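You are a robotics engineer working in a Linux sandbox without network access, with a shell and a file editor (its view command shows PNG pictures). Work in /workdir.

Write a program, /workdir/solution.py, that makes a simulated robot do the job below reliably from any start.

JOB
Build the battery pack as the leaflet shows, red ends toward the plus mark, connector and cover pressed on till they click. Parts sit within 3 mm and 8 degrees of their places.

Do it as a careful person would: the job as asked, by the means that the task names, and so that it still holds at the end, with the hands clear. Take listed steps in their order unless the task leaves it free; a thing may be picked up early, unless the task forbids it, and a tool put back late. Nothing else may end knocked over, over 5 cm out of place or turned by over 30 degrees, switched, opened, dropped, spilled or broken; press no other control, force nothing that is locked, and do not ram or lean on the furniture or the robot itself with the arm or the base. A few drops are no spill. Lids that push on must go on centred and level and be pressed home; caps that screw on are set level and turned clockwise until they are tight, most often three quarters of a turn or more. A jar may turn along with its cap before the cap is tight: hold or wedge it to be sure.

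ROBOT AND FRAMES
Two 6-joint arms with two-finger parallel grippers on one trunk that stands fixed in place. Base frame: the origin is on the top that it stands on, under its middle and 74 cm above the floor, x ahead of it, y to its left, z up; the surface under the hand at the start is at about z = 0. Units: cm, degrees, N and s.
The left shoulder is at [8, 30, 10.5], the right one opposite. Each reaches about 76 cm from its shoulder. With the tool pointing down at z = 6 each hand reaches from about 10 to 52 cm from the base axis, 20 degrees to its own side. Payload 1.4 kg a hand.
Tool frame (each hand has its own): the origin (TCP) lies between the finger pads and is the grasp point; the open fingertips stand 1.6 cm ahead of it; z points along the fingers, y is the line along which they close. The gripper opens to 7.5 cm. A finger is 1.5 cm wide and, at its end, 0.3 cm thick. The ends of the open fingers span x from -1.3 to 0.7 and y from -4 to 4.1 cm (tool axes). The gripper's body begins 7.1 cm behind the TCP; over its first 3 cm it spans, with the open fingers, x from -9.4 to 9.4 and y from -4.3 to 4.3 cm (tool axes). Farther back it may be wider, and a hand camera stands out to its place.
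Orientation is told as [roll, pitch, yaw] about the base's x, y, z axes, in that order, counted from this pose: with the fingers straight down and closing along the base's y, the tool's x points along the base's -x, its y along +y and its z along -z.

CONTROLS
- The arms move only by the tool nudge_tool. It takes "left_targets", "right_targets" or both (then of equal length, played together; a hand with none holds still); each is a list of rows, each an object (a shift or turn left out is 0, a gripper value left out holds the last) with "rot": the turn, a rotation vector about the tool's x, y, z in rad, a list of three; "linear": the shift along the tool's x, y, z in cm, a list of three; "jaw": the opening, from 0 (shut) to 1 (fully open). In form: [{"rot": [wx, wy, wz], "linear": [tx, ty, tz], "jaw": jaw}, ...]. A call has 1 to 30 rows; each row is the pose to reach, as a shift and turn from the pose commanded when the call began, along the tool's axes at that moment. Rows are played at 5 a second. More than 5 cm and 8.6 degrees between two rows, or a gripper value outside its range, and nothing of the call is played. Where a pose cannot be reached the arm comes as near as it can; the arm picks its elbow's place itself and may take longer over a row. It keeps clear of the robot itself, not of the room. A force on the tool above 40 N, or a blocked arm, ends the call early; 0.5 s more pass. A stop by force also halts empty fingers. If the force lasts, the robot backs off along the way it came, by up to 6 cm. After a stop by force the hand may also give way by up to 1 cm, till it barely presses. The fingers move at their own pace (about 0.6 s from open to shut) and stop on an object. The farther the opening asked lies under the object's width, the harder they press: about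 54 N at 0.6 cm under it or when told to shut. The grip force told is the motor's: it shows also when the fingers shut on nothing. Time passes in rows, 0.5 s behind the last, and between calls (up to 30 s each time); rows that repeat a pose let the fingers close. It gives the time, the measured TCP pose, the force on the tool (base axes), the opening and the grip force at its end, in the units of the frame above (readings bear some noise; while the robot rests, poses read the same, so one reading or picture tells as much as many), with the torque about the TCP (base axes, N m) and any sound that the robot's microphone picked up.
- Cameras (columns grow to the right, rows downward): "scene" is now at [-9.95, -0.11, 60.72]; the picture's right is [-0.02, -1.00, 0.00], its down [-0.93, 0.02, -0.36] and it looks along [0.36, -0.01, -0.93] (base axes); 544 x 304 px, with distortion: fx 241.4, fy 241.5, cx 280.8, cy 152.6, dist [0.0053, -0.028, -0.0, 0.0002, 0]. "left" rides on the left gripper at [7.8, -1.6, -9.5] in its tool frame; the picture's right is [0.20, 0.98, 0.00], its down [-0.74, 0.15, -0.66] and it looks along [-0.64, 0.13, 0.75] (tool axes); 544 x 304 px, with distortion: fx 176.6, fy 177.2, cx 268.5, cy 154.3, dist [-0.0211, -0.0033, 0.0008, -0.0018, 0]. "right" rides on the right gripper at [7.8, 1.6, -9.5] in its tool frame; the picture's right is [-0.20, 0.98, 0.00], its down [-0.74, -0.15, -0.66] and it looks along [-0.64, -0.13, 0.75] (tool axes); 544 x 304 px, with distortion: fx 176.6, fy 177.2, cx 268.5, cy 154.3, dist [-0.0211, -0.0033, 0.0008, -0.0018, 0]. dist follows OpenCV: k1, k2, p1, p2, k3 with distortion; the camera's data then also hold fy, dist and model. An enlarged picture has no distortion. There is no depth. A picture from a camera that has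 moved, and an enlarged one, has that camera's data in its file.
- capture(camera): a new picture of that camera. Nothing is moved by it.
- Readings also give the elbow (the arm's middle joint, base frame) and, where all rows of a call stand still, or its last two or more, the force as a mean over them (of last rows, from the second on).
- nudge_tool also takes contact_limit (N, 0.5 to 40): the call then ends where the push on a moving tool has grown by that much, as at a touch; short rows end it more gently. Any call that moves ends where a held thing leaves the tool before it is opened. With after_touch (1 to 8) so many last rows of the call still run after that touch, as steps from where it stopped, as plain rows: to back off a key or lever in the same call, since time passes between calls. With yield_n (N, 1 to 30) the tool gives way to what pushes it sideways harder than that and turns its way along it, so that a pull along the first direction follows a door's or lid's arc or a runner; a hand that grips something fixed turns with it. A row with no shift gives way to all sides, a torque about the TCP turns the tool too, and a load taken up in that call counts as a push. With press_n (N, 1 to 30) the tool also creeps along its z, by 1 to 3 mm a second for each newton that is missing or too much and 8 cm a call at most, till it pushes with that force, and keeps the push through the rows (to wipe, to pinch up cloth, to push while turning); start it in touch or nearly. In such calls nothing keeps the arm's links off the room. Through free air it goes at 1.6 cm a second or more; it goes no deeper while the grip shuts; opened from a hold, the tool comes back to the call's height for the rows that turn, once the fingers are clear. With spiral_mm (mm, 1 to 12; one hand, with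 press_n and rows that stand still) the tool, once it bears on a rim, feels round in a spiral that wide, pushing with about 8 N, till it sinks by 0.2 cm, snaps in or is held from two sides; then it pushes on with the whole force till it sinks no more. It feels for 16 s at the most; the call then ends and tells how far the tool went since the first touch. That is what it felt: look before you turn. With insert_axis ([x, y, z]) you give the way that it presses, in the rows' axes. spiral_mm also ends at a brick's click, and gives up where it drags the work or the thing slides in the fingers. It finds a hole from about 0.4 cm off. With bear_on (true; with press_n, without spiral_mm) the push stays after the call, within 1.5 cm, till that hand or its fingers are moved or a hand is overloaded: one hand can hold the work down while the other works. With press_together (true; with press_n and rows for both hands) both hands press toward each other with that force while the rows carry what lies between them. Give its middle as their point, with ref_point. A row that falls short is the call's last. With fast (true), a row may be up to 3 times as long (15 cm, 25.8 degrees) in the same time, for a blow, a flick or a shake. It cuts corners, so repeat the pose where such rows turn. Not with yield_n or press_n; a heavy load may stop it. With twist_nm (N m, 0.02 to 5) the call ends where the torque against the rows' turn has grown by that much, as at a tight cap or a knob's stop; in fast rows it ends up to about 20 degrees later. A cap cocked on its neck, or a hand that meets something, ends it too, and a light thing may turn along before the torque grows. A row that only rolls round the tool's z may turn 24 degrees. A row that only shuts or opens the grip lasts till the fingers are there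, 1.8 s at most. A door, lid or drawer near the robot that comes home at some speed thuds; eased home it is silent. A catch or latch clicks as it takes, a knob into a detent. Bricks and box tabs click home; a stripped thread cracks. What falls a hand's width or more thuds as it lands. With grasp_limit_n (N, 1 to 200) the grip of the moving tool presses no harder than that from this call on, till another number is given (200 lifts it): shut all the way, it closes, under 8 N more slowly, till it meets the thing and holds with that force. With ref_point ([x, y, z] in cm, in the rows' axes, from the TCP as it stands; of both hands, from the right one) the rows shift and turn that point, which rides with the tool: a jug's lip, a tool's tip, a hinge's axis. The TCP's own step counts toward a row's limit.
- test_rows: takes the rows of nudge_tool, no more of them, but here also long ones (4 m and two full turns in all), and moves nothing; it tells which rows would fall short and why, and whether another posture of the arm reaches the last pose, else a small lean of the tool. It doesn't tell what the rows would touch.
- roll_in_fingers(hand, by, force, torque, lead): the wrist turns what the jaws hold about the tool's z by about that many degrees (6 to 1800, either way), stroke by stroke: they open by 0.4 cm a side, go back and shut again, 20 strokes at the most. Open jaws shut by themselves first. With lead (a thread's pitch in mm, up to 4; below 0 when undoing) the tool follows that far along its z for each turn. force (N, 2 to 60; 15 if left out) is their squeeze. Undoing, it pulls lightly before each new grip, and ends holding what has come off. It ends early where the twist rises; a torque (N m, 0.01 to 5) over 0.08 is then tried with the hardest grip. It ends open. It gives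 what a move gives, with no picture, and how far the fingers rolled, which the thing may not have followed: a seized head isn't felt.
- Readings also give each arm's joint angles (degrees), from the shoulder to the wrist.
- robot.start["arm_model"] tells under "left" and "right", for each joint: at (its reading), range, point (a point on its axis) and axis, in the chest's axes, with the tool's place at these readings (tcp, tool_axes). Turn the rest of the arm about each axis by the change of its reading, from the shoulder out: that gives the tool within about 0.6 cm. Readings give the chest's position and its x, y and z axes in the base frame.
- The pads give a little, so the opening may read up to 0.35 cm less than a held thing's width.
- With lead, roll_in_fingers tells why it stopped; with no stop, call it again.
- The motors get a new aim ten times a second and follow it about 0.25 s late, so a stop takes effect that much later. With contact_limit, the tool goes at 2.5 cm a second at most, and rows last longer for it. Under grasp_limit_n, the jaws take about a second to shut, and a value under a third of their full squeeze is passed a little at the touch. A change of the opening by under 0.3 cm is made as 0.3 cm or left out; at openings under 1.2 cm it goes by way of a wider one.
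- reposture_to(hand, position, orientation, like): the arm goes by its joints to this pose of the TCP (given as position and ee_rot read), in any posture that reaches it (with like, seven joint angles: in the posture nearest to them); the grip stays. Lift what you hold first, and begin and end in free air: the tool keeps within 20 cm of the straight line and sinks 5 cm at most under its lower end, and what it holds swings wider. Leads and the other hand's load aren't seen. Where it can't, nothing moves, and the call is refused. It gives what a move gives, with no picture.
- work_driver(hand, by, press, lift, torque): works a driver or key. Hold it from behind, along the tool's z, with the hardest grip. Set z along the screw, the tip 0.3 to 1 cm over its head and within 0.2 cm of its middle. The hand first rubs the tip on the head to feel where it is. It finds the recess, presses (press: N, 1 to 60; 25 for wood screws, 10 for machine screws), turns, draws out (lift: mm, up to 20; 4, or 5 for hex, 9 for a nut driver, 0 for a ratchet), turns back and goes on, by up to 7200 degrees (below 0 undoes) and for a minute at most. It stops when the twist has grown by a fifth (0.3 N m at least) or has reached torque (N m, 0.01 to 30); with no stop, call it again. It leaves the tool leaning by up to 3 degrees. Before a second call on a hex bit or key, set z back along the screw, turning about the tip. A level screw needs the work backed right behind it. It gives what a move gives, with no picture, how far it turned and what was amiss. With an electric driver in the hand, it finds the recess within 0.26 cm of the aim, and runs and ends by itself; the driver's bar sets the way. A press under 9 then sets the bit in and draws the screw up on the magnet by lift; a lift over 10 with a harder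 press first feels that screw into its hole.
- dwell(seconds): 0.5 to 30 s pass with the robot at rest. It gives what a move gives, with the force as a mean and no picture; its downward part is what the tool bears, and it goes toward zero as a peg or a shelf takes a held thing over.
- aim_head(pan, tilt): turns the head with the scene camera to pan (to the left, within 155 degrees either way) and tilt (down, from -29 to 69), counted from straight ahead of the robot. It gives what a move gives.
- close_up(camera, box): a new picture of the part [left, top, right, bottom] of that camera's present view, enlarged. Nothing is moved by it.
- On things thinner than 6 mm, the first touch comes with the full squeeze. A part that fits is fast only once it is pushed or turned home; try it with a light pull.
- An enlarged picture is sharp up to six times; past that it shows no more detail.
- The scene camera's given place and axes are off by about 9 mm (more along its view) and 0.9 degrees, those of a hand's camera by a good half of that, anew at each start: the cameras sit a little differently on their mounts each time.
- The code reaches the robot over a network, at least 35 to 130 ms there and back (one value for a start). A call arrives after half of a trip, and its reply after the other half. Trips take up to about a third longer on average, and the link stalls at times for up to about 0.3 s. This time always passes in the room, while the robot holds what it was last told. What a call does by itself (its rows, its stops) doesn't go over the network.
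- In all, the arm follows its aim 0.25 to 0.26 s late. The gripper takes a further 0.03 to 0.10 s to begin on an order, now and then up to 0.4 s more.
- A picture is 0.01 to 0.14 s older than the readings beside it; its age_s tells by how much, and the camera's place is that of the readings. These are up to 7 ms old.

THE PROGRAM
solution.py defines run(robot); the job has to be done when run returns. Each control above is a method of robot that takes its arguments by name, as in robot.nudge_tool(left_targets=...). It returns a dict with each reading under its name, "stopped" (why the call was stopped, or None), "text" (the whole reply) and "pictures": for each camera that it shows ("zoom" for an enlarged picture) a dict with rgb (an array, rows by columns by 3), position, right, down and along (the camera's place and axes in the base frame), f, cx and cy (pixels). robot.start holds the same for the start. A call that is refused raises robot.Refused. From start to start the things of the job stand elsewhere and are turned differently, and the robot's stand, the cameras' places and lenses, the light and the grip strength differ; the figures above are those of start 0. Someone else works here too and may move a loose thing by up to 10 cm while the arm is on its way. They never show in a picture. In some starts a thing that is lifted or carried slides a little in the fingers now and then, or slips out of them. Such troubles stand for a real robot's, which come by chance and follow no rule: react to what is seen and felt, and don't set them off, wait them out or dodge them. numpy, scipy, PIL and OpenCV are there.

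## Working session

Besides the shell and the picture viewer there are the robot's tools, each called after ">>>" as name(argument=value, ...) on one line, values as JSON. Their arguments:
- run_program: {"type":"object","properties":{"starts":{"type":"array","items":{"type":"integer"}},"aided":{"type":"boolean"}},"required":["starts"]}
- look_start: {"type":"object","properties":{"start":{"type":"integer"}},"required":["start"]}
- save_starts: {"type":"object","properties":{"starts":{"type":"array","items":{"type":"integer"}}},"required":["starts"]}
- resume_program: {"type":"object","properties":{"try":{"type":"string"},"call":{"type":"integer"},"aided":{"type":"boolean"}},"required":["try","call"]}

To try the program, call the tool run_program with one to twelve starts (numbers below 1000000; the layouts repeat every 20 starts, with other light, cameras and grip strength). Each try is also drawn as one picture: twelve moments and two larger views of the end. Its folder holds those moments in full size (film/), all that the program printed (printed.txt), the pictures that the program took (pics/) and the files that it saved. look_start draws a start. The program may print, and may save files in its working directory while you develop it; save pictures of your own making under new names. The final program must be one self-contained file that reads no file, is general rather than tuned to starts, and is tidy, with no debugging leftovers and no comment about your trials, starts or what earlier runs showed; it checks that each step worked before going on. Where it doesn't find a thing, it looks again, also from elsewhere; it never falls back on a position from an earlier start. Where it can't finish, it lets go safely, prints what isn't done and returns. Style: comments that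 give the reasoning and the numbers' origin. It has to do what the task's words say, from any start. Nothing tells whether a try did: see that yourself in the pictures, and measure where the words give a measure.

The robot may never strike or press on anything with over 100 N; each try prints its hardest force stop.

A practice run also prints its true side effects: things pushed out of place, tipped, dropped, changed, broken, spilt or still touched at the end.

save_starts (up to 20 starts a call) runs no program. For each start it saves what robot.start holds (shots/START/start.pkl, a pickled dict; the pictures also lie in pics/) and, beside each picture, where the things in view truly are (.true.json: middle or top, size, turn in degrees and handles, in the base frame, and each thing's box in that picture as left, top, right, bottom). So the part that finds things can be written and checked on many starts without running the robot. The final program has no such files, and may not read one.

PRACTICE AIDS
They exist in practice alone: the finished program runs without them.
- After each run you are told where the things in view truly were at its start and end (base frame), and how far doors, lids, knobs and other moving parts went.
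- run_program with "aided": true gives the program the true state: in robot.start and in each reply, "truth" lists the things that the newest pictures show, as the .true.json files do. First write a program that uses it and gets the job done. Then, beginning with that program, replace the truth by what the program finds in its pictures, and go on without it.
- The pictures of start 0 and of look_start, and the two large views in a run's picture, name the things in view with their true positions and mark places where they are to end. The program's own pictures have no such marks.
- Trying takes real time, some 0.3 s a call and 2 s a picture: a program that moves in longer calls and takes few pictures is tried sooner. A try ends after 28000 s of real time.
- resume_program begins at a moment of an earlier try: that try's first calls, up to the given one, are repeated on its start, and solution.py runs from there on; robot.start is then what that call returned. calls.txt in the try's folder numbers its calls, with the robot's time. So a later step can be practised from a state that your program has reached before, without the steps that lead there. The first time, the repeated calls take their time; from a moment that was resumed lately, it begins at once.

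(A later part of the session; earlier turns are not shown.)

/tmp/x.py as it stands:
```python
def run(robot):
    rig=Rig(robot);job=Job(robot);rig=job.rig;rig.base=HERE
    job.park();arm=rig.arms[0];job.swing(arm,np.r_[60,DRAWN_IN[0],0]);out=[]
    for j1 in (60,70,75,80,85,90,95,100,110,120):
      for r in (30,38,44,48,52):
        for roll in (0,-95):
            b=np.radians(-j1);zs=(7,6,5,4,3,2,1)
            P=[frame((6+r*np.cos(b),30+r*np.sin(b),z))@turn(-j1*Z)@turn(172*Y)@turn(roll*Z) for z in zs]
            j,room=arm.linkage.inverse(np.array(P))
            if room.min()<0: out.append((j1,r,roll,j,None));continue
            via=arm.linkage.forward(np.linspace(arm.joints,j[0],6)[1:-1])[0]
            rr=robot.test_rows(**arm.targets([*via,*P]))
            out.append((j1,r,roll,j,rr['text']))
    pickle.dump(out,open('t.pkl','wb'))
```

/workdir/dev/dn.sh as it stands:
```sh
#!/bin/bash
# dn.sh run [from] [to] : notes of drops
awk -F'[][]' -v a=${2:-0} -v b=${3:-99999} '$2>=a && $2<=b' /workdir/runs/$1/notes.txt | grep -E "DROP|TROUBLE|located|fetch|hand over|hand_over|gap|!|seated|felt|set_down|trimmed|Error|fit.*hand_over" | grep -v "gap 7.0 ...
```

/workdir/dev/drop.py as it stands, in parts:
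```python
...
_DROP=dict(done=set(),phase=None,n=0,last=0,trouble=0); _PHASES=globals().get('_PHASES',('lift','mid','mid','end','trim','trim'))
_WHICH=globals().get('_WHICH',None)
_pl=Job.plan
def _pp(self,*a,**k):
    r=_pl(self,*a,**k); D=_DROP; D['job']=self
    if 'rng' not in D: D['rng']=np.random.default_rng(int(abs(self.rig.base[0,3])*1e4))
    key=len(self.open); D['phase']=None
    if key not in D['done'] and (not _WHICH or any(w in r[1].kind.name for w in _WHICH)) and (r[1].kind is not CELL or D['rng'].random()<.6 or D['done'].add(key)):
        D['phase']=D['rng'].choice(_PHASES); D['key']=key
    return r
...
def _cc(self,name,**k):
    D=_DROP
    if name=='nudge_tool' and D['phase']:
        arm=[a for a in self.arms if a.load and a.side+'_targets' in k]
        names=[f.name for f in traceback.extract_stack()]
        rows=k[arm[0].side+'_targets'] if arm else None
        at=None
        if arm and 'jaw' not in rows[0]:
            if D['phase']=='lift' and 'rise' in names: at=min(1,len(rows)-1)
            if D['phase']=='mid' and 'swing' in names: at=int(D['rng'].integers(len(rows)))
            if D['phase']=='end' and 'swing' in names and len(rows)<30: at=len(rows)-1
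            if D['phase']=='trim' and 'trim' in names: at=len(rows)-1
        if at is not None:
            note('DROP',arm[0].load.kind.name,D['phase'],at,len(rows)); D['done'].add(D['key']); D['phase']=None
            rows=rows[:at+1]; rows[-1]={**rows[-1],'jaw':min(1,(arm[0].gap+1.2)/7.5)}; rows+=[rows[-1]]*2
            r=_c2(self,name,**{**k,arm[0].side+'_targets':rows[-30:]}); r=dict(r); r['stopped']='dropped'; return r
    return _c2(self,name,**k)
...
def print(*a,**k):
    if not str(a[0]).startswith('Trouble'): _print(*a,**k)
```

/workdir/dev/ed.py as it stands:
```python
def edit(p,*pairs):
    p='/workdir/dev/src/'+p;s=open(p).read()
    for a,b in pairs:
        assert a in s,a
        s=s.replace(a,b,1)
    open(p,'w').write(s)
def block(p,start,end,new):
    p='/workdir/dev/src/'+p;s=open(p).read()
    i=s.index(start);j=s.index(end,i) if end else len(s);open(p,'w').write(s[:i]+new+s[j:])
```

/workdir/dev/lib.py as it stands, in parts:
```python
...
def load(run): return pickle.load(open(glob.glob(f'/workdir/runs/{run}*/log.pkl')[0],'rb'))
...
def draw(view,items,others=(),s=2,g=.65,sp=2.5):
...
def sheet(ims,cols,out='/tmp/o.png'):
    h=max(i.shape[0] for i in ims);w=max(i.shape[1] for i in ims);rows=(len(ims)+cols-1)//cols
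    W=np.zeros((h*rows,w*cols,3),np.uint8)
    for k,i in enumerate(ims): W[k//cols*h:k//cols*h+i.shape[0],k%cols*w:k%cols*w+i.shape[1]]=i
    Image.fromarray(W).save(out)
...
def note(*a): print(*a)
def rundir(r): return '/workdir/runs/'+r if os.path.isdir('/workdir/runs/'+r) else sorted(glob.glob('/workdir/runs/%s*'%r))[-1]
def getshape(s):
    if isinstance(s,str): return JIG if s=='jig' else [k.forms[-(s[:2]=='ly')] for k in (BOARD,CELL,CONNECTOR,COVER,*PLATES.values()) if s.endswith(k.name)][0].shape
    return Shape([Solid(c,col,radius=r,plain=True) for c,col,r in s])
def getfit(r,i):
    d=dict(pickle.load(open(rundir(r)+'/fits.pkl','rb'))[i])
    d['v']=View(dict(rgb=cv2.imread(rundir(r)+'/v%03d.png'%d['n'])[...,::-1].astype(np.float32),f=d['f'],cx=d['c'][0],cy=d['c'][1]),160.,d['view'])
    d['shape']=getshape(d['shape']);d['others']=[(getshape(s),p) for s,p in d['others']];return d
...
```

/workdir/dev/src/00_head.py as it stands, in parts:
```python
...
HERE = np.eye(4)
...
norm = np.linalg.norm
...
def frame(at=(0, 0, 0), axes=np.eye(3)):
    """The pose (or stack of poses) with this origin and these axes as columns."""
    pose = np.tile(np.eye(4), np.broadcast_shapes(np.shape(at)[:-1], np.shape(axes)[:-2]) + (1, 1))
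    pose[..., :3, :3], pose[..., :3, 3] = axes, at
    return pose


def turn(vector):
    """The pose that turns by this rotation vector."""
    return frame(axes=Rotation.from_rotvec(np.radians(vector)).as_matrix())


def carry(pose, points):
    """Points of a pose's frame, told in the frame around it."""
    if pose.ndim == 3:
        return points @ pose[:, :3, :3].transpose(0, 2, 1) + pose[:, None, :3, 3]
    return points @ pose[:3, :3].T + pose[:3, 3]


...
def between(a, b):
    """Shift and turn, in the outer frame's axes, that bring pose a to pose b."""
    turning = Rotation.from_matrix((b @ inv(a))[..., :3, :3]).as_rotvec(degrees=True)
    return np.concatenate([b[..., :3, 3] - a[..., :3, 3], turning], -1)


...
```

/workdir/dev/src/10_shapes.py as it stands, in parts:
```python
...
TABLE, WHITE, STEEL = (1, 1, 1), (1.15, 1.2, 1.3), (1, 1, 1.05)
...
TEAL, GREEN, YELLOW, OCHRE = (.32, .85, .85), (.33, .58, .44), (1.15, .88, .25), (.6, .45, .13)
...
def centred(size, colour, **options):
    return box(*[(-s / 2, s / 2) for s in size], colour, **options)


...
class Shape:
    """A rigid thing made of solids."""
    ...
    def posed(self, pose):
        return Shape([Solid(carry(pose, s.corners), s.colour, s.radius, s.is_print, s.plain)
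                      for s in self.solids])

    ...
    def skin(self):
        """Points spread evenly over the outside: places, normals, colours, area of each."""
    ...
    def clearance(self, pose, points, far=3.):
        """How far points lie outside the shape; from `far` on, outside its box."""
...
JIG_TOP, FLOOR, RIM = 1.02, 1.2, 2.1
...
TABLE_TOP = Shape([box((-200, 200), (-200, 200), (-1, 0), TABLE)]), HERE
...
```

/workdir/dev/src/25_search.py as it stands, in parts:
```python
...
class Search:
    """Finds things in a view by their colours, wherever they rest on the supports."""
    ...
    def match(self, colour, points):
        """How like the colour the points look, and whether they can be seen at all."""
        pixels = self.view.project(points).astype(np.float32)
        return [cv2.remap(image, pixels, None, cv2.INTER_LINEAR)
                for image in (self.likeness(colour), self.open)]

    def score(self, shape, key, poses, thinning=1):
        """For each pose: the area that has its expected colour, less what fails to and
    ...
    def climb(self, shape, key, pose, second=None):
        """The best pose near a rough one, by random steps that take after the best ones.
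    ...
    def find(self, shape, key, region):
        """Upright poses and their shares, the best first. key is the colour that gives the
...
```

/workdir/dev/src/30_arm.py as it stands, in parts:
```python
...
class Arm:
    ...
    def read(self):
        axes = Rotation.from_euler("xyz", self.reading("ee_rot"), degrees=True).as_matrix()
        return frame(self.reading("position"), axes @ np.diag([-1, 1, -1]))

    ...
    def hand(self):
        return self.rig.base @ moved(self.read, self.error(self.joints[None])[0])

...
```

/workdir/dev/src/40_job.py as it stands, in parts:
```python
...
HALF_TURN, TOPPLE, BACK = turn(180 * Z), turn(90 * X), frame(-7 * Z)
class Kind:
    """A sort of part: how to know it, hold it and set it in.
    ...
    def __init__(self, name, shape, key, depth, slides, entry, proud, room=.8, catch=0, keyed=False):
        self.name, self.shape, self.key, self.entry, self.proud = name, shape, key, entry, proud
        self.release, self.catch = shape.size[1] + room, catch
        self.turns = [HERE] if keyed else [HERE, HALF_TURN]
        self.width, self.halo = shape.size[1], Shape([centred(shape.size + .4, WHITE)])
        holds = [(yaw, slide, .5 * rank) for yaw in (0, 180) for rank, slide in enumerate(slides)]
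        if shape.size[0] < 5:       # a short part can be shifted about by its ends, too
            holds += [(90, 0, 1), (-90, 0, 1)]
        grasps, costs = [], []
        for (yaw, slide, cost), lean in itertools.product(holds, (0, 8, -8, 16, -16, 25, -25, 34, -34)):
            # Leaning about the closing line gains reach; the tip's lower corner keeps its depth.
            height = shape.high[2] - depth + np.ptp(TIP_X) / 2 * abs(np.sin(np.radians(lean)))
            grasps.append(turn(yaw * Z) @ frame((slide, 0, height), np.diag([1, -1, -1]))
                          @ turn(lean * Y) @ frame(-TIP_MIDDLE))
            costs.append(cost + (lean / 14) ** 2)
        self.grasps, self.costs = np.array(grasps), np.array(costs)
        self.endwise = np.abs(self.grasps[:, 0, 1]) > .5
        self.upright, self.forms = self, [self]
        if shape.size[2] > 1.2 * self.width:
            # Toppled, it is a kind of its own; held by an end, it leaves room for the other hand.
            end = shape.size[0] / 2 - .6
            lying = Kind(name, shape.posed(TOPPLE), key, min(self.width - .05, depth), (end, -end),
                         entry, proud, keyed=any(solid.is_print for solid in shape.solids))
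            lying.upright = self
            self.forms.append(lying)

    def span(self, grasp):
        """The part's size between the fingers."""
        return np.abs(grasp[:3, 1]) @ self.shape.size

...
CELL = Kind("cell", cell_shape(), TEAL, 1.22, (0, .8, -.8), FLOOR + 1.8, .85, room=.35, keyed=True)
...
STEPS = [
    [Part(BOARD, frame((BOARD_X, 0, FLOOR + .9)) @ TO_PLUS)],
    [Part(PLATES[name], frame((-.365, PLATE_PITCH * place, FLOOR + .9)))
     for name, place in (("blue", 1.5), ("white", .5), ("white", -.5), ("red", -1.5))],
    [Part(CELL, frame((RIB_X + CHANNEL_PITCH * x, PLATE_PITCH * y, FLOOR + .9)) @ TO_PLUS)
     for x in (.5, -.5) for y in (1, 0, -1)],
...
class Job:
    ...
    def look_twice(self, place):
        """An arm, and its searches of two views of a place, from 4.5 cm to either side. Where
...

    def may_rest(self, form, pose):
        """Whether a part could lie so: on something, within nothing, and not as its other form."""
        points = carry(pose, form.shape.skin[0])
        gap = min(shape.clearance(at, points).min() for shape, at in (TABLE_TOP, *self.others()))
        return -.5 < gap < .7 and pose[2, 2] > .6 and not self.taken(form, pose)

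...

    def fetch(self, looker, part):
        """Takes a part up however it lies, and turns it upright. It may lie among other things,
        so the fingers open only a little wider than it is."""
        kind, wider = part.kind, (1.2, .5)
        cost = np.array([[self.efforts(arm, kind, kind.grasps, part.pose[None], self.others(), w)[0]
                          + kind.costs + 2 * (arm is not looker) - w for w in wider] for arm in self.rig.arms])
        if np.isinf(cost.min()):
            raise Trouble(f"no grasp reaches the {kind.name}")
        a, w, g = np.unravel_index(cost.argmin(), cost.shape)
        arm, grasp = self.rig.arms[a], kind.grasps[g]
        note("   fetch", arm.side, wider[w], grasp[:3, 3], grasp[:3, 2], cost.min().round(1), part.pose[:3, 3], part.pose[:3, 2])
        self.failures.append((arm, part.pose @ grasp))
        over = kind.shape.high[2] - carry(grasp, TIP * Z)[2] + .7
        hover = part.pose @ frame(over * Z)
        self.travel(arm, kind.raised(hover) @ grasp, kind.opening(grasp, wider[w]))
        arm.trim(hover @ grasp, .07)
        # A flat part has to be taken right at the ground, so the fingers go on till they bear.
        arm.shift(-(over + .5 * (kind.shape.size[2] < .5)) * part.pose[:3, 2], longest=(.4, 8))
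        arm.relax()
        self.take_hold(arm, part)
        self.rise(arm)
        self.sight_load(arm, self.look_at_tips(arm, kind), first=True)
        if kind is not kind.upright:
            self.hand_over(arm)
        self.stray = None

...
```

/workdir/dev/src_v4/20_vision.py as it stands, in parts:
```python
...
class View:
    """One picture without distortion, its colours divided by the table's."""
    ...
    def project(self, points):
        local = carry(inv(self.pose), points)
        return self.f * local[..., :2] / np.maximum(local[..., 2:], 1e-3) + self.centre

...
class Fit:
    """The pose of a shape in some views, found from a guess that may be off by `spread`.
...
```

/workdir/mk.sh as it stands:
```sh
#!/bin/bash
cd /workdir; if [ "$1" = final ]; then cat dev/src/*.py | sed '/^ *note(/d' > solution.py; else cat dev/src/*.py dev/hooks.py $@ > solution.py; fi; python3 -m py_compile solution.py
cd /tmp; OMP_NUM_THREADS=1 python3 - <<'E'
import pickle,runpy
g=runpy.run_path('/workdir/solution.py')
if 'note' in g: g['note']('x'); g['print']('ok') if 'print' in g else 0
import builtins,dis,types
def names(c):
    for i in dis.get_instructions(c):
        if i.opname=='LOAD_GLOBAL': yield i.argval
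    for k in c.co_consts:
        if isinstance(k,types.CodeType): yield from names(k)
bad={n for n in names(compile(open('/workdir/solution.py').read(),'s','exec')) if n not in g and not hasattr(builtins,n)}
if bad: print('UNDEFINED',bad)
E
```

>>> run_program(starts=[69,70,73,74], aided=true)

```text
start 69: the program ran to its end; ended at 282 s after 172 calls; force stops 0; side effects: none; picture: runs/045_start69/film.png
truly, at the start (base frame, cm): battery cell middle [25.9, 22.5, 1.5], turned 90.0 degrees; battery cell middle [25.9, 17.9, 1.5], turned 90.0 degrees; battery cell middle [25.9, 13.3, 1.5], turned 90.0 degrees; battery cell middle [25.9, 8.7, 1.5], turned 90.0 degrees; battery cell middle [25.9, 4.1, 1.5], turned 90.0 degrees; battery cell middle [26.1, -2.3, 1.4], turned 95.0 degrees; blue contact plate middle [25.9, -16.9, 1.4], turned -90.0 degrees; white contact plate middle [25.9, -22.1, 1.4], turned -90.0 degrees; red contact plate middle [25.9, -11.7, 1.4], turned -90.0 degrees; protection board middle [31.4, -34.9, 0.9], turned -164.0 degrees; battery connector middle [22.3, -29.6, 0.8], turned 121.0 degrees; battery cover middle [48.5, 12.8, 0.6], turned -85.0 degrees; lid hinge middle [38.9, 36.0, 1.4], turned 0.0 degrees; coin cell middle [31.4, 33.0, 1.0], turned -90.0 degrees; lid hinge middle [38.9, 41.0, 1.4], turned 0.0 degrees; port board middle [31.4, 38.5, 1.3], turned -90.0 degrees
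truly, at the end (base frame, cm): battery cell middle [25.9, 22.5, 1.5], turned 90.0 degrees; battery cell middle [25.9, 17.9, 1.5], turned 90.0 degrees; battery cell middle [25.9, 13.3, 1.5], turned 90.0 degrees; battery cell middle [25.9, 8.7, 1.5], turned 90.0 degrees; battery cell middle [25.9, 4.1, 1.5], turned 90.0 degrees; battery cell middle [26.1, -2.3, 1.4], turned 95.0 degrees; blue contact plate middle [25.9, -16.9, 1.4], turned -90.0 degrees; white contact plate middle [25.9, -22.1, 1.4], turned -90.0 degrees; red contact plate middle [25.9, -11.7, 1.4], turned -90.0 degrees; protection board middle [39.0, -0.5, 1.8], turned -90.0 degrees; battery connector middle [22.3, -29.6, 0.8], turned 121.0 degrees; battery cover middle [48.5, 12.8, 0.6], turned -85.0 degrees; memory stick middle [24.6, 50.0, 1.0], turned -90.0 degrees; memory stick middle [24.6, 39.8, 1.0], turned -90.0 degrees; processor middle [31.4, 51.8, 1.0], turned 0.0 degrees; radio card middle [31.4, 45.0, 1.0], turned -90.0 degrees
RuntimeError('stuck')

start 70: the program ran to its end; ended at 1525 s after 1118 calls; force stops 0; side effects: none; picture: runs/045_start70/film.png
truly, at the start (base frame, cm): battery cell middle [20.9, 17.5, 1.5], turned 90.0 degrees; battery cell middle [20.9, 12.9, 1.5], turned 90.0 degrees; battery cell middle [21.3, 8.3, 1.5], turned 90.0 degrees; battery cell middle [20.9, 3.7, 1.5], turned 90.0 degrees; battery cell middle [20.9, -0.9, 1.5], turned 90.0 degrees; battery cell middle [20.9, -5.5, 1.5], turned 90.0 degrees; blue contact plate middle [20.9, -21.9, 1.4], turned -90.0 degrees; white contact plate middle [20.9, -11.5, 1.4], turned -90.0 degrees; white contact plate middle [20.9, -27.1, 1.4], turned -90.0 degrees; red contact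 plate middle [20.9, -16.7, 1.4], turned -90.0 degrees; protection board middle [34.1, -25.4, 0.9], turned 1.0 degrees; battery connector middle [26.9, -33.5, 0.8], turned -146.0 degrees; battery cover middle [42.2, 6.8, 0.6], turned -86.0 degrees; lid hinge middle [33.9, 31.0, 1.4], turned 0.0 degrees; lid hinge middle [33.9, 36.0, 1.4], turned 0.0 degrees; flat battery middle [42.4, 41.0, 1.3], turned -90.0 degrees
truly, at the end (base frame, cm): battery connector middle [33.3, -17.3, 2.0], turned -90.0 degrees; battery cover middle [33.3, -5.0, 2.8], turned -90.0 degrees; memory stick middle [19.6, 45.0, 1.0], turned -90.0 degrees; processor middle [26.4, 46.8, 1.0], turned 0.0 degrees; radio card middle [26.4, 40.0, 1.0], turned -90.0 degrees; memory stick middle [19.6, 34.8, 1.0], turned -90.0 degrees; speaker middle [33.9, 47.5, 1.4], turned -90.0 degrees; speaker middle [33.9, 42.3, 1.4], turned -90.0 degrees; port board middle [26.4, 33.5, 1.3], turned -90.0 degrees; lid hinge middle [33.9, 36.0, 1.4], turned 0.0 degrees; coin cell middle [26.4, 28.0, 1.0], turned -90.0 degrees; lid hinge middle [33.9, 31.0, 1.4], turned 0.0 degrees; flat battery middle [42.4, 41.0, 1.3], turned -90.0 degrees
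The pack is built.

start 73: the program ran to its end; ended at 1925 s after 1316 calls; force stops 0; side effects: none; picture: runs/045_start73/film.png
truly, at the start (base frame, cm): battery cell middle [25.9, 27.5, 1.5], turned 90.0 degrees; battery cell middle [25.9, 22.9, 1.5], turned 90.0 degrees; battery cell middle [25.9, 18.3, 1.5], turned 90.0 degrees; battery cell middle [25.9, 13.7, 1.5], turned 90.0 degrees; battery cell middle [25.9, 9.1, 1.5], turned 90.0 degrees; battery cell middle [25.6, 2.6, 1.4], turned 86.0 degrees; blue contact plate middle [25.9, -11.9, 1.4], turned -90.0 degrees; white contact plate middle [25.9, -17.1, 1.4], turned -90.0 degrees; red contact plate middle [25.9, -6.7, 1.4], turned -90.0 degrees; protection board middle [36.4, -21.8, 0.9], turned -100.0 degrees; battery connector middle [26.9, -28.6, 0.8], turned 124.0 degrees; battery cover middle [48.3, 15.2, 0.6], turned -89.0 degrees; lid hinge middle [38.9, 41.0, 1.4], turned 0.0 degrees; coin cell middle [31.4, 38.0, 1.0], turned -90.0 degrees; port board middle [31.4, 43.5, 1.3], turned -90.0 degrees; lid hinge middle [38.9, 46.0, 1.4], turned 0.0 degrees
truly, at the end (base frame, cm): battery cell middle [39.0, 5.0, 2.1], turned -180.0 degrees; battery cell middle [39.1, 12.1, 2.1], turned -180.0 degrees; battery cell middle [36.8, 12.1, 2.1], turned 180.0 degrees; battery cell middle [39.1, -2.2, 2.1], turned 0.0 degrees; battery cell middle [36.8, -2.2, 2.1], turned 1.0 degrees; battery cell middle [36.7, 5.0, 2.1], turned 0.0 degrees; blue contact plate middle [37.9, 15.7, 2.1], turned -90.0 degrees; protection board middle [40.6, 5.1, 2.1], turned 90.0 degrees; battery connector middle [26.9, -28.6, 0.8], turned 124.0 degrees; battery cover middle [48.4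, 15.2, 0.6], turned -90.0 degrees; memory stick middle [24.6, 55.0, 1.0], turned -90.0 degrees; memory stick middle [24.6, 44.8, 1.0], turned -90.0 degrees; radio card middle [31.4, 50.0, 1.0], turned -90.0 degrees; processor middle [31.4, 56.8, 1.0], turned 0.0 degrees; port board middle [31.4, 43.5, 1.3], turned -90.0 degrees; coin cell middle [31.4, 38.0, 1.0], turned -90.0 degrees
RuntimeError('stuck')

start 74: the program ran to its end; ended at 1476 s after 958 calls; force stops 0; side effects: none; picture: runs/045_start74/film.png
truly, at the start (base frame, cm): battery cell middle [20.9, 17.5, 1.5], turned 90.0 degrees; battery cell middle [20.9, 12.9, 1.5], turned 90.0 degrees; battery cell middle [20.9, 8.3, 1.5], turned 90.0 degrees; battery cell middle [20.9, 3.7, 1.5], turned 90.0 degrees; battery cell middle [20.9, -0.9, 1.5], turned 90.0 degrees; battery cell middle [20.9, -5.5, 1.5], turned 90.0 degrees; blue contact plate middle [20.9, -21.9, 1.4], turned -90.0 degrees; white contact plate middle [20.9, -11.5, 1.4], turned -90.0 degrees; white contact plate middle [20.9, -27.1, 1.4], turned -90.0 degrees; red contact plate middle [20.9, -16.7, 1.4], turned -90.0 degrees; protection board middle [23.0, -37.6, 0.9], turned 90.0 degrees; battery connector middle [33.6, -24.5, 0.8], turned 101.0 degrees; battery cover middle [41.2, 12.6, 0.6], turned -90.0 degrees; lid hinge middle [33.9, 31.0, 1.4], turned 0.0 degrees; lid hinge middle [33.9, 36.0, 1.4], turned 0.0 degrees; flat battery middle [42.4, 41.0, 1.3], turned -90.0 degrees
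truly, at the end (base frame, cm): battery connector middle [33.3, -17.3, 2.0], turned 90.0 degrees; battery cover middle [33.3, -5.0, 2.8], turned -90.0 degrees; memory stick middle [19.6, 45.0, 1.0], turned -90.0 degrees; processor middle [26.4, 46.8, 1.0], turned 0.0 degrees; radio card middle [26.4, 40.0, 1.0], turned -90.0 degrees; memory stick middle [19.6, 34.8, 1.0], turned -90.0 degrees; speaker middle [33.9, 47.5, 1.4], turned -90.0 degrees; speaker middle [33.9, 42.3, 1.4], turned -90.0 degrees; port board middle [26.4, 33.5, 1.3], turned -90.0 degrees; lid hinge middle [33.9, 36.0, 1.4], turned 0.0 degrees; coin cell middle [26.4, 28.0, 1.0], turned -90.0 degrees; lid hinge middle [33.9, 31.0, 1.4], turned 0.0 degrees; flat battery middle [42.4, 41.0, 1.3], turned -90.0 degrees
The pack is built.
```

```bash
cd /workdir; cat > dev/ds.py <<'EOF'
"compact story of drops"
import sys,re
for run in sys.argv[1:]:
    print('==',run); line=''
    for l in open(f'/workdir/runs/{run}/notes.txt'):
        m=re.match(r'\[(\d+)\] +(.*)',l)
        if not m: continue
        n,t=m[1],m[2]
        if t.startswith('DROP'): print(line); line=f'[{n}] '+' '.join(t.split()[1:-2])+':'
        elif t.startswith('TROUBLE') and 'slipped' not in t: line+=f' [{n}]!'+re.sub('the |something ','',t[8:])[:28]
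        elif t.startswith('located'):
            c=eval(t[8:]); line+=' L'+(('%.2f%s(%g,%g,%g)'%(c[0][0],'u' if c[0][1] else 'l',*c[0][2:])) if c else 'none')
        elif t.startswith('fetch'): line+=' F'
        elif t.startswith('hand over'): line+=' H'
        elif re.match(r'fit\d+ hand_over',t): line+=' '+re.search(r'q\S+',t)[0]
        elif t.startswith('comb'): line+=' comb'
        elif t.startswith('place'): line+=' p'
        elif t.startswith('set_down'): line+=' d'
        elif t.startswith('!') and not re.search('snap|click|thud',t): line+=f' [{n}]<'+t[-70:]+'>'
    print(line)
EOF
python3 dev/ds.py 045_start{69,70,73,74}
```

```text
== 045_start69
 p
[69] board end: L0.61l(0.7,-0.5,1.7) F [94]!fingers didn't close on boar L0.55l(0.6,-0.4,1.7) F [116]!fingers didn't close on boar L0.52l(0.6,-0.4,1.7) F [138]!fingers didn't close on boar L0.54l(0.6,-0.4,1.7) F [166]!fingers didn't close on boar
== 045_start70
 p
[70] board trim: L0.32u(2.5,1.3,2.2) F d p p
[159] blue plate trim: L0.44u(-0.2,10.6,2) p
[207] white plate mid: [207]!row 1 steps farther than a r d p
[266] white plate lift: L0.45u(-12.5,-22,1.3) F d p p
[351] red plate end: L0.59l(0.5,-10.6,2.3) F H q0.57 d p
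[459] cell lift: L0.44u(-12.5,22.6,1.3) p p
[536] cell end: L0.26u(-0,6.6,3.1) F d p p
[628] cell end: L0.50u(0.8,-7.1,2.1) p
[674] cell mid: L0.48u(-24,-4.1,0.3) p p
[749] cell trim: L0.34u(0.7,1.1,2.2) F [774]!fingers didn't close on cell L0.23u(0.7,1.4,2.1) F [796]!fingers didn't close on cell Lnone p comb [914]!no cell is to be seen L0.54u(0.7,-0.1,1.9) p
[959] connector mid: L0.79u(-1.5,-21.3,0.7) p
[1037] cover lift: L0.43u(8.5,11.8,1.2) p
== 045_start73
 p
[70] board mid: L0.63l(5.7,-7.7,0.2) F H q0.65 d p p
[185] blue plate mid: L0.41u(-9.6,-8.2,1.4) L0.32u(-9.6,-8.2,1.4) p p
[277] white plate end: L0.79u(-0.8,3.1,3) F d p p
[370] white plate trim: L0.59u(-0.3,3.6,2.1)
[417] red plate lift: L0.49u(-12,-12,0.9) F d [476]!fingers didn't close on red  L0.68l(-26.7,8.6,-0.1) F H q0.62 d p p
[582] cell end: L0.35u(1.6,-7.3,3) F d p p
[674] cell trim: L0.46u(-1.5,-7.1,2.1) p p p
[778] cell mid: Lnone p [855]!fingers didn't close on cell L0.20u(8.8,36.5,0.6) p
[899] cell end: Lnone comb [955]!cell isn't where it was comb [996]!cell isn't where it was comb [1037]!cell isn't where it was comb [1114]!no cell is to be seen L0.30u(0.6,-0,1.9) Lnone comb [1219]!no cell is to be seen Lnone comb [1311]!no cell is to be seen
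== 045_start74
 p
[72] board end: L0.39u(2.4,0.1,2) p
[117] blue plate mid: L0.69l(-11.9,-3.1,0.6) F H q0.79 d p
[219] white plate lift: L0.03u(-8.8,-13.7,2.3) p p
[290] white plate mid: L0.75l(-4.9,-17,0.2) F H q0.54 d [332]<e held thing left the tool; the commanded pose is now the measured one> L0.83l(0.8,22,0.3) F H q0.40 d p p
[451] red plate trim: L0.74u(-0.3,-10.7,2.1) p p
[534] cell trim: L0.43u(0.8,-7.1,2.1) p
[585] cell end: L0.47u(-1.5,7.1,2.1) p p p p
[723] connector trim: L0.77u(-0.1,-12.3,2.2) F d p p
[824] cover mid: L0.52u(6.9,8.9,0.6) F [851]!fingers didn't close on cove L0.62u(6.2,9.8,1.1) F [872]!fingers didn't close on cove L0.66u(6,9.5,1.1) F d p
```

```bash
cd /workdir; cat > dev/lv.py <<'EOF'
"lv.py run:call ... : the two views of a locate that ended at that call, with the best candidates"
exec(open('/workdir/dev/lib.py').read())
def locviews(r,call):
    F=pickle.load(open(rundir(r)+'/fits.pkl','rb'))
    idx=[i for i,d in enumerate(F) if d.get('more') and d['by']!='hand_over' and d['more'][0][0]>call]
    n=F[idx[0]]['more'][0][0]; idx=[i for i in idx if F[i]['more'][0][0]==n]
    d=getfit(r,idx[0]); n2,f,c,P=d['more'][0]
    v2=View(dict(rgb=cv2.imread(rundir(r)+'/v%03d.png'%n2)[...,::-1].astype(np.float32),f=f,cx=c[0],cy=c[1]),160.,P)
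    return d['v'],v2,d['others'],[F[i] for i in idx]
if __name__=='__main__' and len(sys.argv)>1:
    ims=[]
    for a in sys.argv[1:]:
        r,call,*at=a.split(':'); v1,v2,others,fs=locviews(r,int(call))
        best=max(fs,key=lambda d:d['q']); c=np.array(eval(at[0]),float) if at else best['pose'][:3,3]
        near=[d for d in fs if norm(d['pose'][:3,3]-c)<3] or [best]; best=max(near,key=lambda d:d['q'])
        print(a,[(round(d['q'],2),d['shape'][:2],*d['pose'][:3,3].round(1).tolist()) for d in sorted(near,key=lambda d:-d['q'])[:4]],best['pose'][:3,2])
        for v in (v1,v2):
            im=draw(v,[(getshape(best['shape']),best['pose'])],others,s=1.3,sp=4); u=(v.project(c[None])[0]*1.3).astype(int)
            im=np.pad(im,((200,200),(200,200),(0,0))); ims.append(im[max(u[1]+30,0):u[1]+370,max(u[0]+60,0):u[0]+340])
    sheet(ims,4)
EOF
python3 dev/lv.py 045_start69:69 045_start73:899:0.7,0,2.1 045_start70:749:0.7,0,2.1 045_start74:824
```

```text
045_start69:69 [(np.float64(0.66), 'bo', 0.7, -0.5, 1.7), (np.float64(0.66), 'bo', 0.7, -0.5, 1.7), (np.float64(0.66), 'ly', 0.7, -0.5, 1.7), (np.float64(0.66), 'ly', 0.7, -0.5, 1.7)] [ 0.946 -0.002 -0.325]
045_start73:899:0.7,0,2.1 [(np.float64(0.49), 'ce', -1.5, 1.1, 1.9), (np.float64(0.39), 'ce', 0.7, 1.2, 2.1), (np.float64(0.38), 'ce', 0.7, 1.2, 2.1), (np.float64(0.35), 'ce', -1.5, 1.1, 2.0)] [0.    0.002 1.   ]
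045_start70:749:0.7,0,2.1 [(np.float64(0.43), 'ce', 0.7, 1.1, 2.2), (np.float64(0.41), 'ce', 0.7, 1.1, 2.1), (np.float64(0.25), 'ce', -1.5, 0.1, 1.9), (np.float64(0.24), 'ce', 0.7, 1.1, 2.2)] [0.    0.009 1.   ]
045_start74:824 [(np.float64(0.71), 'co', 6.9, 8.9, 0.6), (np.float64(0.71), 'co', 6.9, 8.9, 0.6), (np.float64(0.71), 'co', 6.9, 8.9, 0.6), (np.float64(0.71), 'co', 6.9, 8.9, 0.6)] [0.113 0.027 0.993]
```

View /tmp/o.png

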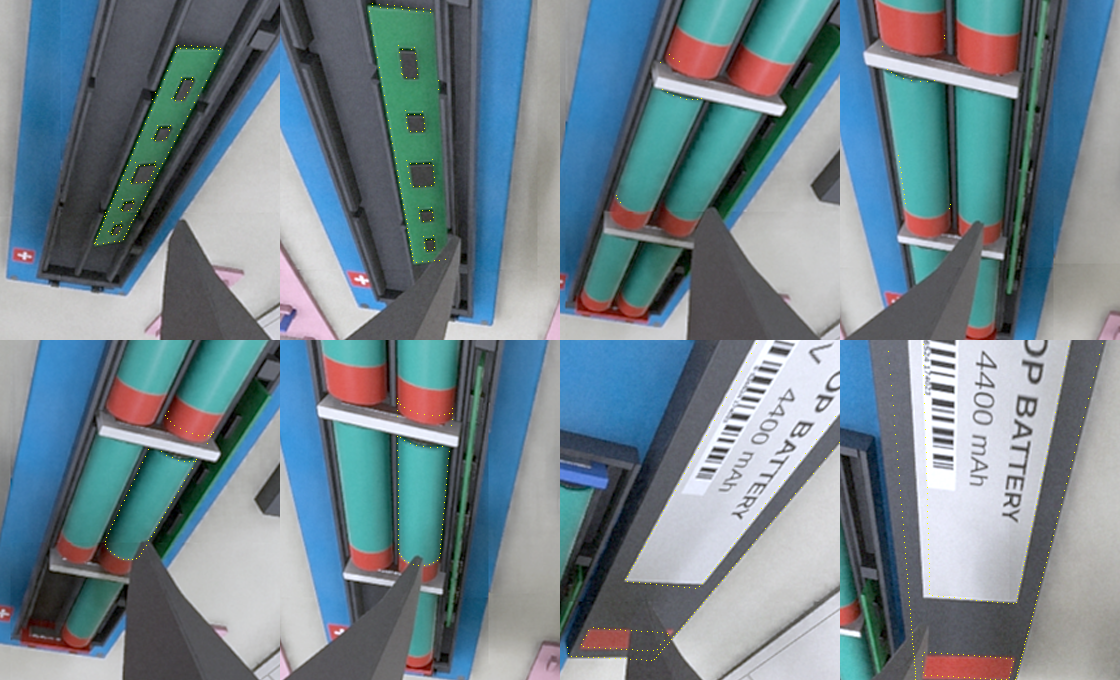

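```bash
cd /workdir; cat > /tmp/e.py <<'EOF'
exec(open('/workdir/dev/ed.py').read())
block('40_job.py','    def may_rest(','    def fetch(','''    def may_rest(self, kind, pose):
        """Whether a part could lie so: the right way up for its kind, on something and in nothing."""
        points = carry(pose, kind.shape.skin[0])
        gap = min(shape.clearance(at, points).min() for shape, at in (TABLE_TOP, *self.others()))
        return pose[2, 2] > .6 and -.5 < gap < .7 and not self.taken(kind, pose)

    def taken(self, kind, pose):
        """Whether another part of the kind is known to be at a pose."""
        return any(part.kind is kind and norm(between(part.pose, pose)[:3]) < 1.2
                   for part in self.loose + self.built)

    def guesses(self, part, first, second):
        """Kinds and rough poses for a stray part: in a seat, or within 13 cm of where it was
        lost, on the table, the jig, the case or the cells."""
        def near(points):
            return norm((points - part.pose[:3, 3])[..., :2], axis=-1) < 13

        yield from ((seat.kind, seat.pose) for seat in self.open
                    if seat.kind is part.kind.upright and near(seat.pose[:3, 3]))
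        for kind, level in itertools.product(part.kind.upright.forms, (.01, FLOOR, RIM, FLOOR + 1.8)):
            first.supports = [(Shape([centred((400, 400, level), TABLE)]), frame(level / 2 * Z))]
            found = [pose for pose, _ in first.find(kind.shape, kind.key, near) if not self.taken(kind, pose)]
            for pose in found[:2]:
                pose = first.climb(kind.shape, kind.key, pose, second)[-1]
                if kind is CELL:        # it is round, so any side may count as its top
                    pose = pose @ turn(np.degrees(np.arctan2(-pose[2, 1], pose[2, 2])) * X)
                yield from ((kind, pose), (kind, pose @ HALF_TURN))

    def locate(self, part):
        """Finds how a stray part lies; gives the arm that has seen it, if any."""
        self.loose = [other for other in self.loose if other is not part]
        for _ in range(2):
            arm, searches = self.look_twice(part.pose)
            found = [(0, None, None)]
            for kind, guess in self.guesses(part, *searches):
                fit = Fit(kind.shape, guess, [search.view for search in searches], self.others(),
                          (.2, .15, .2, .1 if kind is CELL else 5, 2, 2), guess)
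                if self.may_rest(kind, fit.pose):
                    share = np.mean([search.score(kind.shape, kind.key, fit.pose[None])[1] for search in searches])
                    found.append((share * fit.quality, kind, fit.pose))
            note("   located", [(round(float(m), 2), f is f.upright, *p[:3, 3].round(1).tolist()) for m, f, p in sorted(found[1:], key=lambda f: -f[0])[:4]])
            merit, kind, pose = max(found, key=lambda f: f[0])
            if merit < .2:
                self.phantoms.append(part)
                return None
            before, part.kind, part.pose = part.pose, kind, pose
            if norm(between(before, pose)[:2]) < 4:     # else it is looked at from nearer
                break
        return arm

''')
EOF
python3 /tmp/e.py; sed -i 's/rows=rows\[:at+1\]; rows\[-1\]/rows=rows[:min(at+1,28)]; rows[-1]/' dev/drop.py
cat > /tmp/t.py <<'EOF'
exec(open('/workdir/dev/lv.py').read().split("if __name__")[0])
for r,call in (('045_start73',899),('045_start70',749),('045_start70',628),('045_start74',534),('045_start73',674),('045_start70',536)):
    v1,v2,others,fs=locviews(r,call); S=[Search(v,[]) for v in (v1,v2)]; out=[]
    for seat in STEPS[2]:
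        if any(s is CELL.shape and norm(p[:3,3]-seat.pose[:3,3])<1 for s,p in others): continue
        for t in (HERE,HALF_TURN):
            f=Fit(CELL.shape,seat.pose@t,[v1,v2],others,(.2,.15,.2,.1,2,2),seat.pose)
            out.append((*seat.pose[:2,3].round(1).tolist(),round(float(f.quality),2),round(float(np.mean([s.score(CELL.shape,TEAL,f.pose[None])[1] for s in S])),2)))
    print(r,call,[o for o in out if o[2]*o[3]>.05])
EOF
OMP_NUM_THREADS=1 python3 /tmp/t.py; grep -h "plan" runs/045_start7[04]/notes.txt | grep -E "connector|cover" | cut -c1-60
```

```text
045_start73 899 [(0.7, 0.0, 0.53, 0.82), (0.7, 0.0, 0.24, 0.51)]
045_start70 749 [(0.7, 0.0, 0.46, 0.79), (0.7, 0.0, 0.19, 0.55)]
045_start70 628 [(0.7, -7.1, 0.53, 0.85), (0.7, -7.1, 0.23, 0.54)]
045_start74 534 [(0.7, -7.1, 0.49, 0.82), (0.7, -7.1, 0.17, 0.58)]
045_start73 674 [(-1.5, -7.1, 0.53, 0.78), (-1.5, -7.1, 0.18, 0.48)]
045_start70 536 [(0.7, 7.1, 0.15, 0.57), (0.7, 7.1, 0.26, 0.55)]
[945] plan right connector [ -6.41 -28.59   0.8 ] grasp [-0.
[989] plan right connector [ -1.92 -21.04   0.8 ] grasp [0.9
[1026] plan right cover [ 9.11 11.82  0.44] grasp [6.73 0.  
[1070] plan left cover [ 9.11 11.77  0.43] grasp [-4.3   0. 
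[708] plan right connector [  0.35 -19.5    0.8 ] grasp [0.0
[771] plan right connector [-23.88  -4.     0.8 ] grasp [0.5
[810] plan left cover [ 7.85 17.65  0.77] grasp [-0.52  0.  
[917] plan left cover [ 8.   17.42  0.76] grasp [-4.52  0.  
```

```bash
cd /workdir; cat > /tmp/e.py <<'EOF'
exec(open('/workdir/dev/ed.py').read())
edit('40_job.py',('''        points = carry(pose, kind.shape.skin[0])
        gap = min(shape.clearance(at, points).min() for shape, at in (TABLE_TOP, *self.others()))
        return pose[2, 2] > .6 and -.5 < gap < .7 and not self.taken(kind, pose)
''','''        gap = min(a.clearance(a_pose, carry(b_pose, b.skin[0])).min() for other in (TABLE_TOP, *self.others())
                  for (a, a_pose), (b, b_pose) in itertools.permutations((other, (kind.shape, pose))))
        return pose[2, 2] > .6 and -.55 < gap < .7 and not self.taken(kind, pose)
'''))
p='/workdir/dev/drop.py';s=open(p).read()
s=s.replace("key=len(self.open); D","key=(len(self.open),sum(k[0]==len(self.open) for k in D['done'])%_REPEAT); D").replace("_WHICH=globals","_REPEAT=globals().get('_REPEAT',1)\n_WHICH=globals")
s=s.replace("D['done'].add(D['key']); D['phase']=None","D['done'].add(D['key']); D['phase']=None; D['trouble']=D['fh']=0").replace("*1e4))","*1e4)+globals().get('_SEED',0))")
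open(p,'w').write(s)
EOF
python3 /tmp/e.py; (echo "_WHICH=['connector'];_REPEAT=7;_PHASES=('mid','mid','end')"; cat dev/drop.py) > /tmp/x.py; ./res.sh 045_start74 708 /tmp/x.py
```

```text
ok
045_start74
```

>>> resume_program(try="runs/045_start74", call=708, aided=true)

```text
start 74: the program ran to its end; ended at 1836 s after 419 calls; force stops 0; side effects: none; picture: runs/046_start74/film.png
truly, at the start (base frame, cm): battery cell middle [20.9, 17.5, 1.5], turned 90.0 degrees; battery cell middle [20.9, 12.9, 1.5], turned 90.0 degrees; battery cell middle [20.9, 8.3, 1.5], turned 90.0 degrees; battery cell middle [20.9, 3.7, 1.5], turned 90.0 degrees; battery cell middle [20.9, -0.9, 1.5], turned 90.0 degrees; battery cell middle [20.9, -5.5, 1.5], turned 90.0 degrees; blue contact plate middle [20.9, -21.9, 1.4], turned -90.0 degrees; white contact plate middle [20.9, -11.5, 1.4], turned -90.0 degrees; white contact plate middle [20.9, -27.1, 1.4], turned -90.0 degrees; red contact plate middle [20.9, -16.7, 1.4], turned -90.0 degrees; protection board middle [23.0, -37.6, 0.9], turned 90.0 degrees; battery connector middle [33.6, -24.5, 0.8], turned 101.0 degrees; battery cover middle [41.2, 12.6, 0.6], turned -90.0 degrees; lid hinge middle [33.9, 31.0, 1.4], turned 0.0 degrees; lid hinge middle [33.9, 36.0, 1.4], turned 0.0 degrees; flat battery middle [42.4, 41.0, 1.3], turned -90.0 degrees
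truly, at the end (base frame, cm): 
RuntimeError('stuck')
```

```bash
cd /workdir; python3 dev/ds.py 046_start74; W=200 dev/dn.sh 046_start74 | tail -22
```

```text
== 046_start74
 p
[723] connector mid: L0.62l(0.8,-18.6,0.6) F [746]!fingers didn't close on conn L0.81u(0.5,-18.7,0.7) p
[786] connector mid: L0.77u(0.5,-18.6,0.8) p
[829] connector mid: L0.58l(0.7,-17.5,0.1) F H q0.42 [869]!fingers didn't close on conn d Lnone d
[925] connector end: L0.78u(-0.2,19.8,0.7) p
[969] connector end: L0.52l(-2,-24.1,0.8) L0.55l(-1.9,-24.7,-0) F [1006]!fingers didn't close on conn L0.53l(-2.2,-24.7,0.2) F H q0.46 [1046]!holds hand off its place d L0.56l(-23.4,13.4,0.2) F [1080]!holds hand off its place L0.60l(-23.6,13.6,-0.1) F H q0.27 [1112]< 4 at its end (1 is at the shoulder); short by 0.9 cm and 0.0 degrees)> [1114]!connector isn't to be made o d
[1026]    gap 0 -> 3.5 53.6
[1028] hand_over right t=993
[1028]    hand over 4.8 [24.  0. 17.] [-1.   -0.01 -0.  ] [ 0.06  1.61 -0.85] [-0.01  0.   -1.  ] [ 0.   -0.95  1.66] [ 0.   -0.91 -0.42]
[1035]    fit209 hand_over connector q0.46 n169 [-0.01 -0.73 -0.04 12.36  1.4   4.57 -0.04]
[1044]    trimmed [ 0.34 -0.63  0.2  -1.12 -1.31  0.27]
[1046] TROUBLE something holds the hand off its place
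[1048] set_down right t=1037
[1055]    gap 5.81 -> 5.78 0.1
[1071]    located [(0.56, False, -23.4, 13.4, 0.2), (0.54, False, -23.4, 13.6, 0.2), (0.53, False, -23.3, 13.3, 0.0), (0.51, False, -23.3, 13.3, 0.0)]
[1071]    fetch left 1.2 [1.5 0.  1.5] [ 0.  0. -1.] -1.2 [-23.36  13.39   0.22] [0.05 0.   1.  ]
[1079]    trimmed [-0.93  1.52 -0.06  1.81  1.9  -0.24]
[1080] TROUBLE something holds the hand off its place
[1094]    located [(0.6, False, -23.6, 13.6, -0.1), (0.58, False, -23.6, 13.6, -0.1), (0.58, False, -23.6, 13.6, -0.1), (0.56, False, -23.6, 13.6, -0.1)]
[1094]    fetch left 1.2 [0.   0.07 1.6 ] [ 0.    0.14 -0.99] 0.1 [-23.65  13.62  -0.07] [0.03 0.09 1.  ]
[1100]    gap 0 -> 3.53 53.3
[1102] hand_over left t=1117
[1102]    hand over 6.1 [24.  0. 12.] [ 0.86  0.51 -0.  ] [-0.04  2.16 -0.46] [-0.02  0.14 -0.99] [0.  0.3 1.7] [0. 1. 0.]
[1111]    fit244 hand_over connector q0.27 n215 [-0.56  0.64 -0.05  5.1   3.51  3.69  0.06]
[1112]    ! nudge_tool right hand out of reach, approached as far as the arm can: row 2 (row 2: joint 4 at its end (1 is at the shoulder); short by 0.9 cm and 0.0 degrees)
[1114] TROUBLE the connector isn't to be made out in the other hand
[1115] set_down left t=1164
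[1121]    gap 5.84 -> 5.81 0.1
```

```bash
cd /workdir; sed -i 's/s=1.3,sp=4); u=(v.project(c\[None\])\[0\]\*1.3)/s=ZM,sp=4); u=(v.project(c[None])[0]*ZM)/; s/^def locviews/ZM=float(os.environ.get("ZM",1.3))\ndef locviews/; s/max(u\[1\]+30,0):u\[1\]+370/max(u[1]+80,0):u[1]+320/' dev/lv.py; ZM=2.5 python3 dev/lv.py 046_start74:723 046_start74:829 046_start74:1056 046_start74:925 | cut -c1-150; python3 - <<'EOF'
import pickle
C=pickle.load(open('/workdir/runs/046_start74/calls.pkl','rb'))
for i in (735,842,1068,938):
    for j in range(i,i-12,-1):
        t=[t for t in C[j][2].get('truth',[]) if 'connector' in t['name']]
        if t: print(j,t[0],C[j][2]['base']);break
EOF
```

```text
046_start74:723 [(np.float64(0.79), 'ly', 0.5, -18.7, 0.5), (np.float64(0.78), 'ly', 0.8, -18.6, 0.6), (np.float64(0.74), 'ly', 0.5, -18.7, 0.5), (np.
046_start74:829 [(np.float64(0.74), 'ly', 0.7, -17.5, 0.1), (np.float64(0.72), 'co', 0.7, -17.5, 0.2), (np.float64(0.72), 'co', 0.7, -17.5, 0.2), (np.
046_start74:1056 [(np.float64(0.71), 'ly', -23.4, 13.4, 0.2), (np.float64(0.69), 'ly', -23.4, 13.6, 0.2), (np.float64(0.69), 'ly', -23.3, 13.3, 0.0), 
046_start74:925 [(np.float64(0.91), 'co', -0.2, 19.8, 0.7), (np.float64(0.91), 'co', -0.2, 19.8, 0.7), (np.float64(0.76), 'ly', -0.4, 19.6, 0.2), (np.
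735 {'name': 'battery connector', 'centre': [33.7, -23.5, 0.8], 'size': [1.2, 3.6, 1.6], 'yaw': 97.0, 'tilt': 0, 'foot_top_z': [0.0, 1.6]} [-3.25889864e+01  4.74081216e+00 -3.18140146e-04]
842 {'name': 'battery connector', 'centre': [33.7, -22.6, 0.8], 'size': [1.2, 3.6, 1.6], 'yaw': 97.0, 'tilt': 0, 'foot_top_z': [0.0, 1.6]} [-3.25889864e+01  4.74081216e+00 -3.18140146e-04]
1068 {'name': 'battery connector', 'centre': [9.7, 8.9, 0.8], 'size': [1.2, 3.6, 1.6], 'yaw': -178.0, 'tilt': 180, 'foot_top_z': [0.0, 1.6]} [-3.25889864e+01  4.74081216e+00 -3.18140146e-04]
938 {'name': 'battery connector', 'centre': [33.0, 14.9, 0.8], 'size': [1.2, 3.6, 1.6], 'yaw': -46.0, 'tilt': 0, 'foot_top_z': [0.0, 1.6]} [-3.25889864e+01  4.74081216e+00 -3.18140146e-04]
```

View /tmp/o.png

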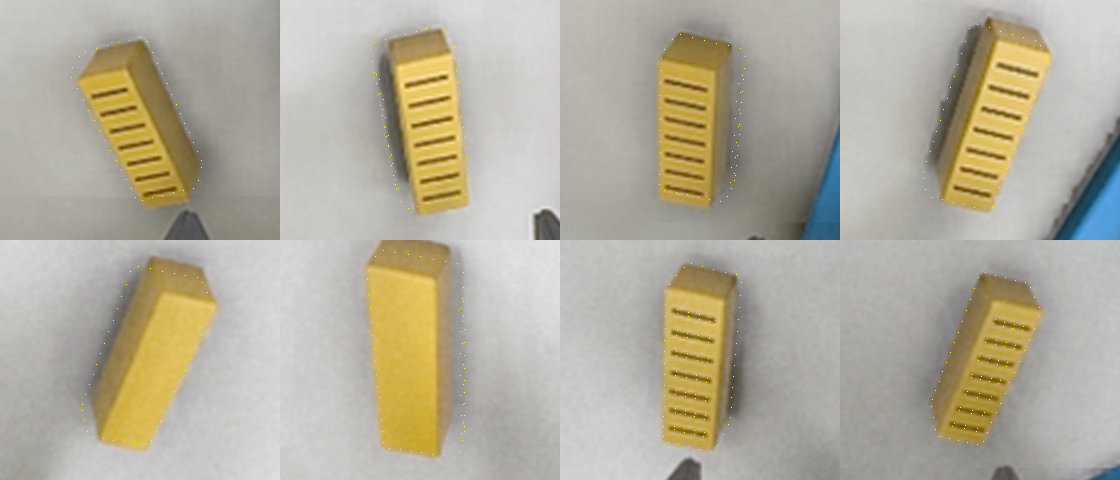

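```bash
cd /workdir; cat > /tmp/e.py <<'EOF'
exec(open('/workdir/dev/ed.py').read())
block('40_job.py','        if shape.size[2] > 1.2 * self.width:','    def span(','''        if shape.size[2] > 2 * self.width:
            # A thin part topples when it falls. Flat, it is a kind of its own, and is held by
            # an end to leave room for the other hand.
            end = shape.size[0] / 2 - .6
            self.forms.append(Kind(name, shape.posed(TOPPLE), key, self.width - .05, (end, -end), entry, proud))
            self.forms[1].upright = self

''')
edit('40_job.py',('(over + .5 * (kind.shape.size[2] < .5))','(over + .5 * (kind is not kind.upright))'))
EOF
python3 /tmp/e.py; ./mk.sh dev/drop.py
```

```text
ok
```

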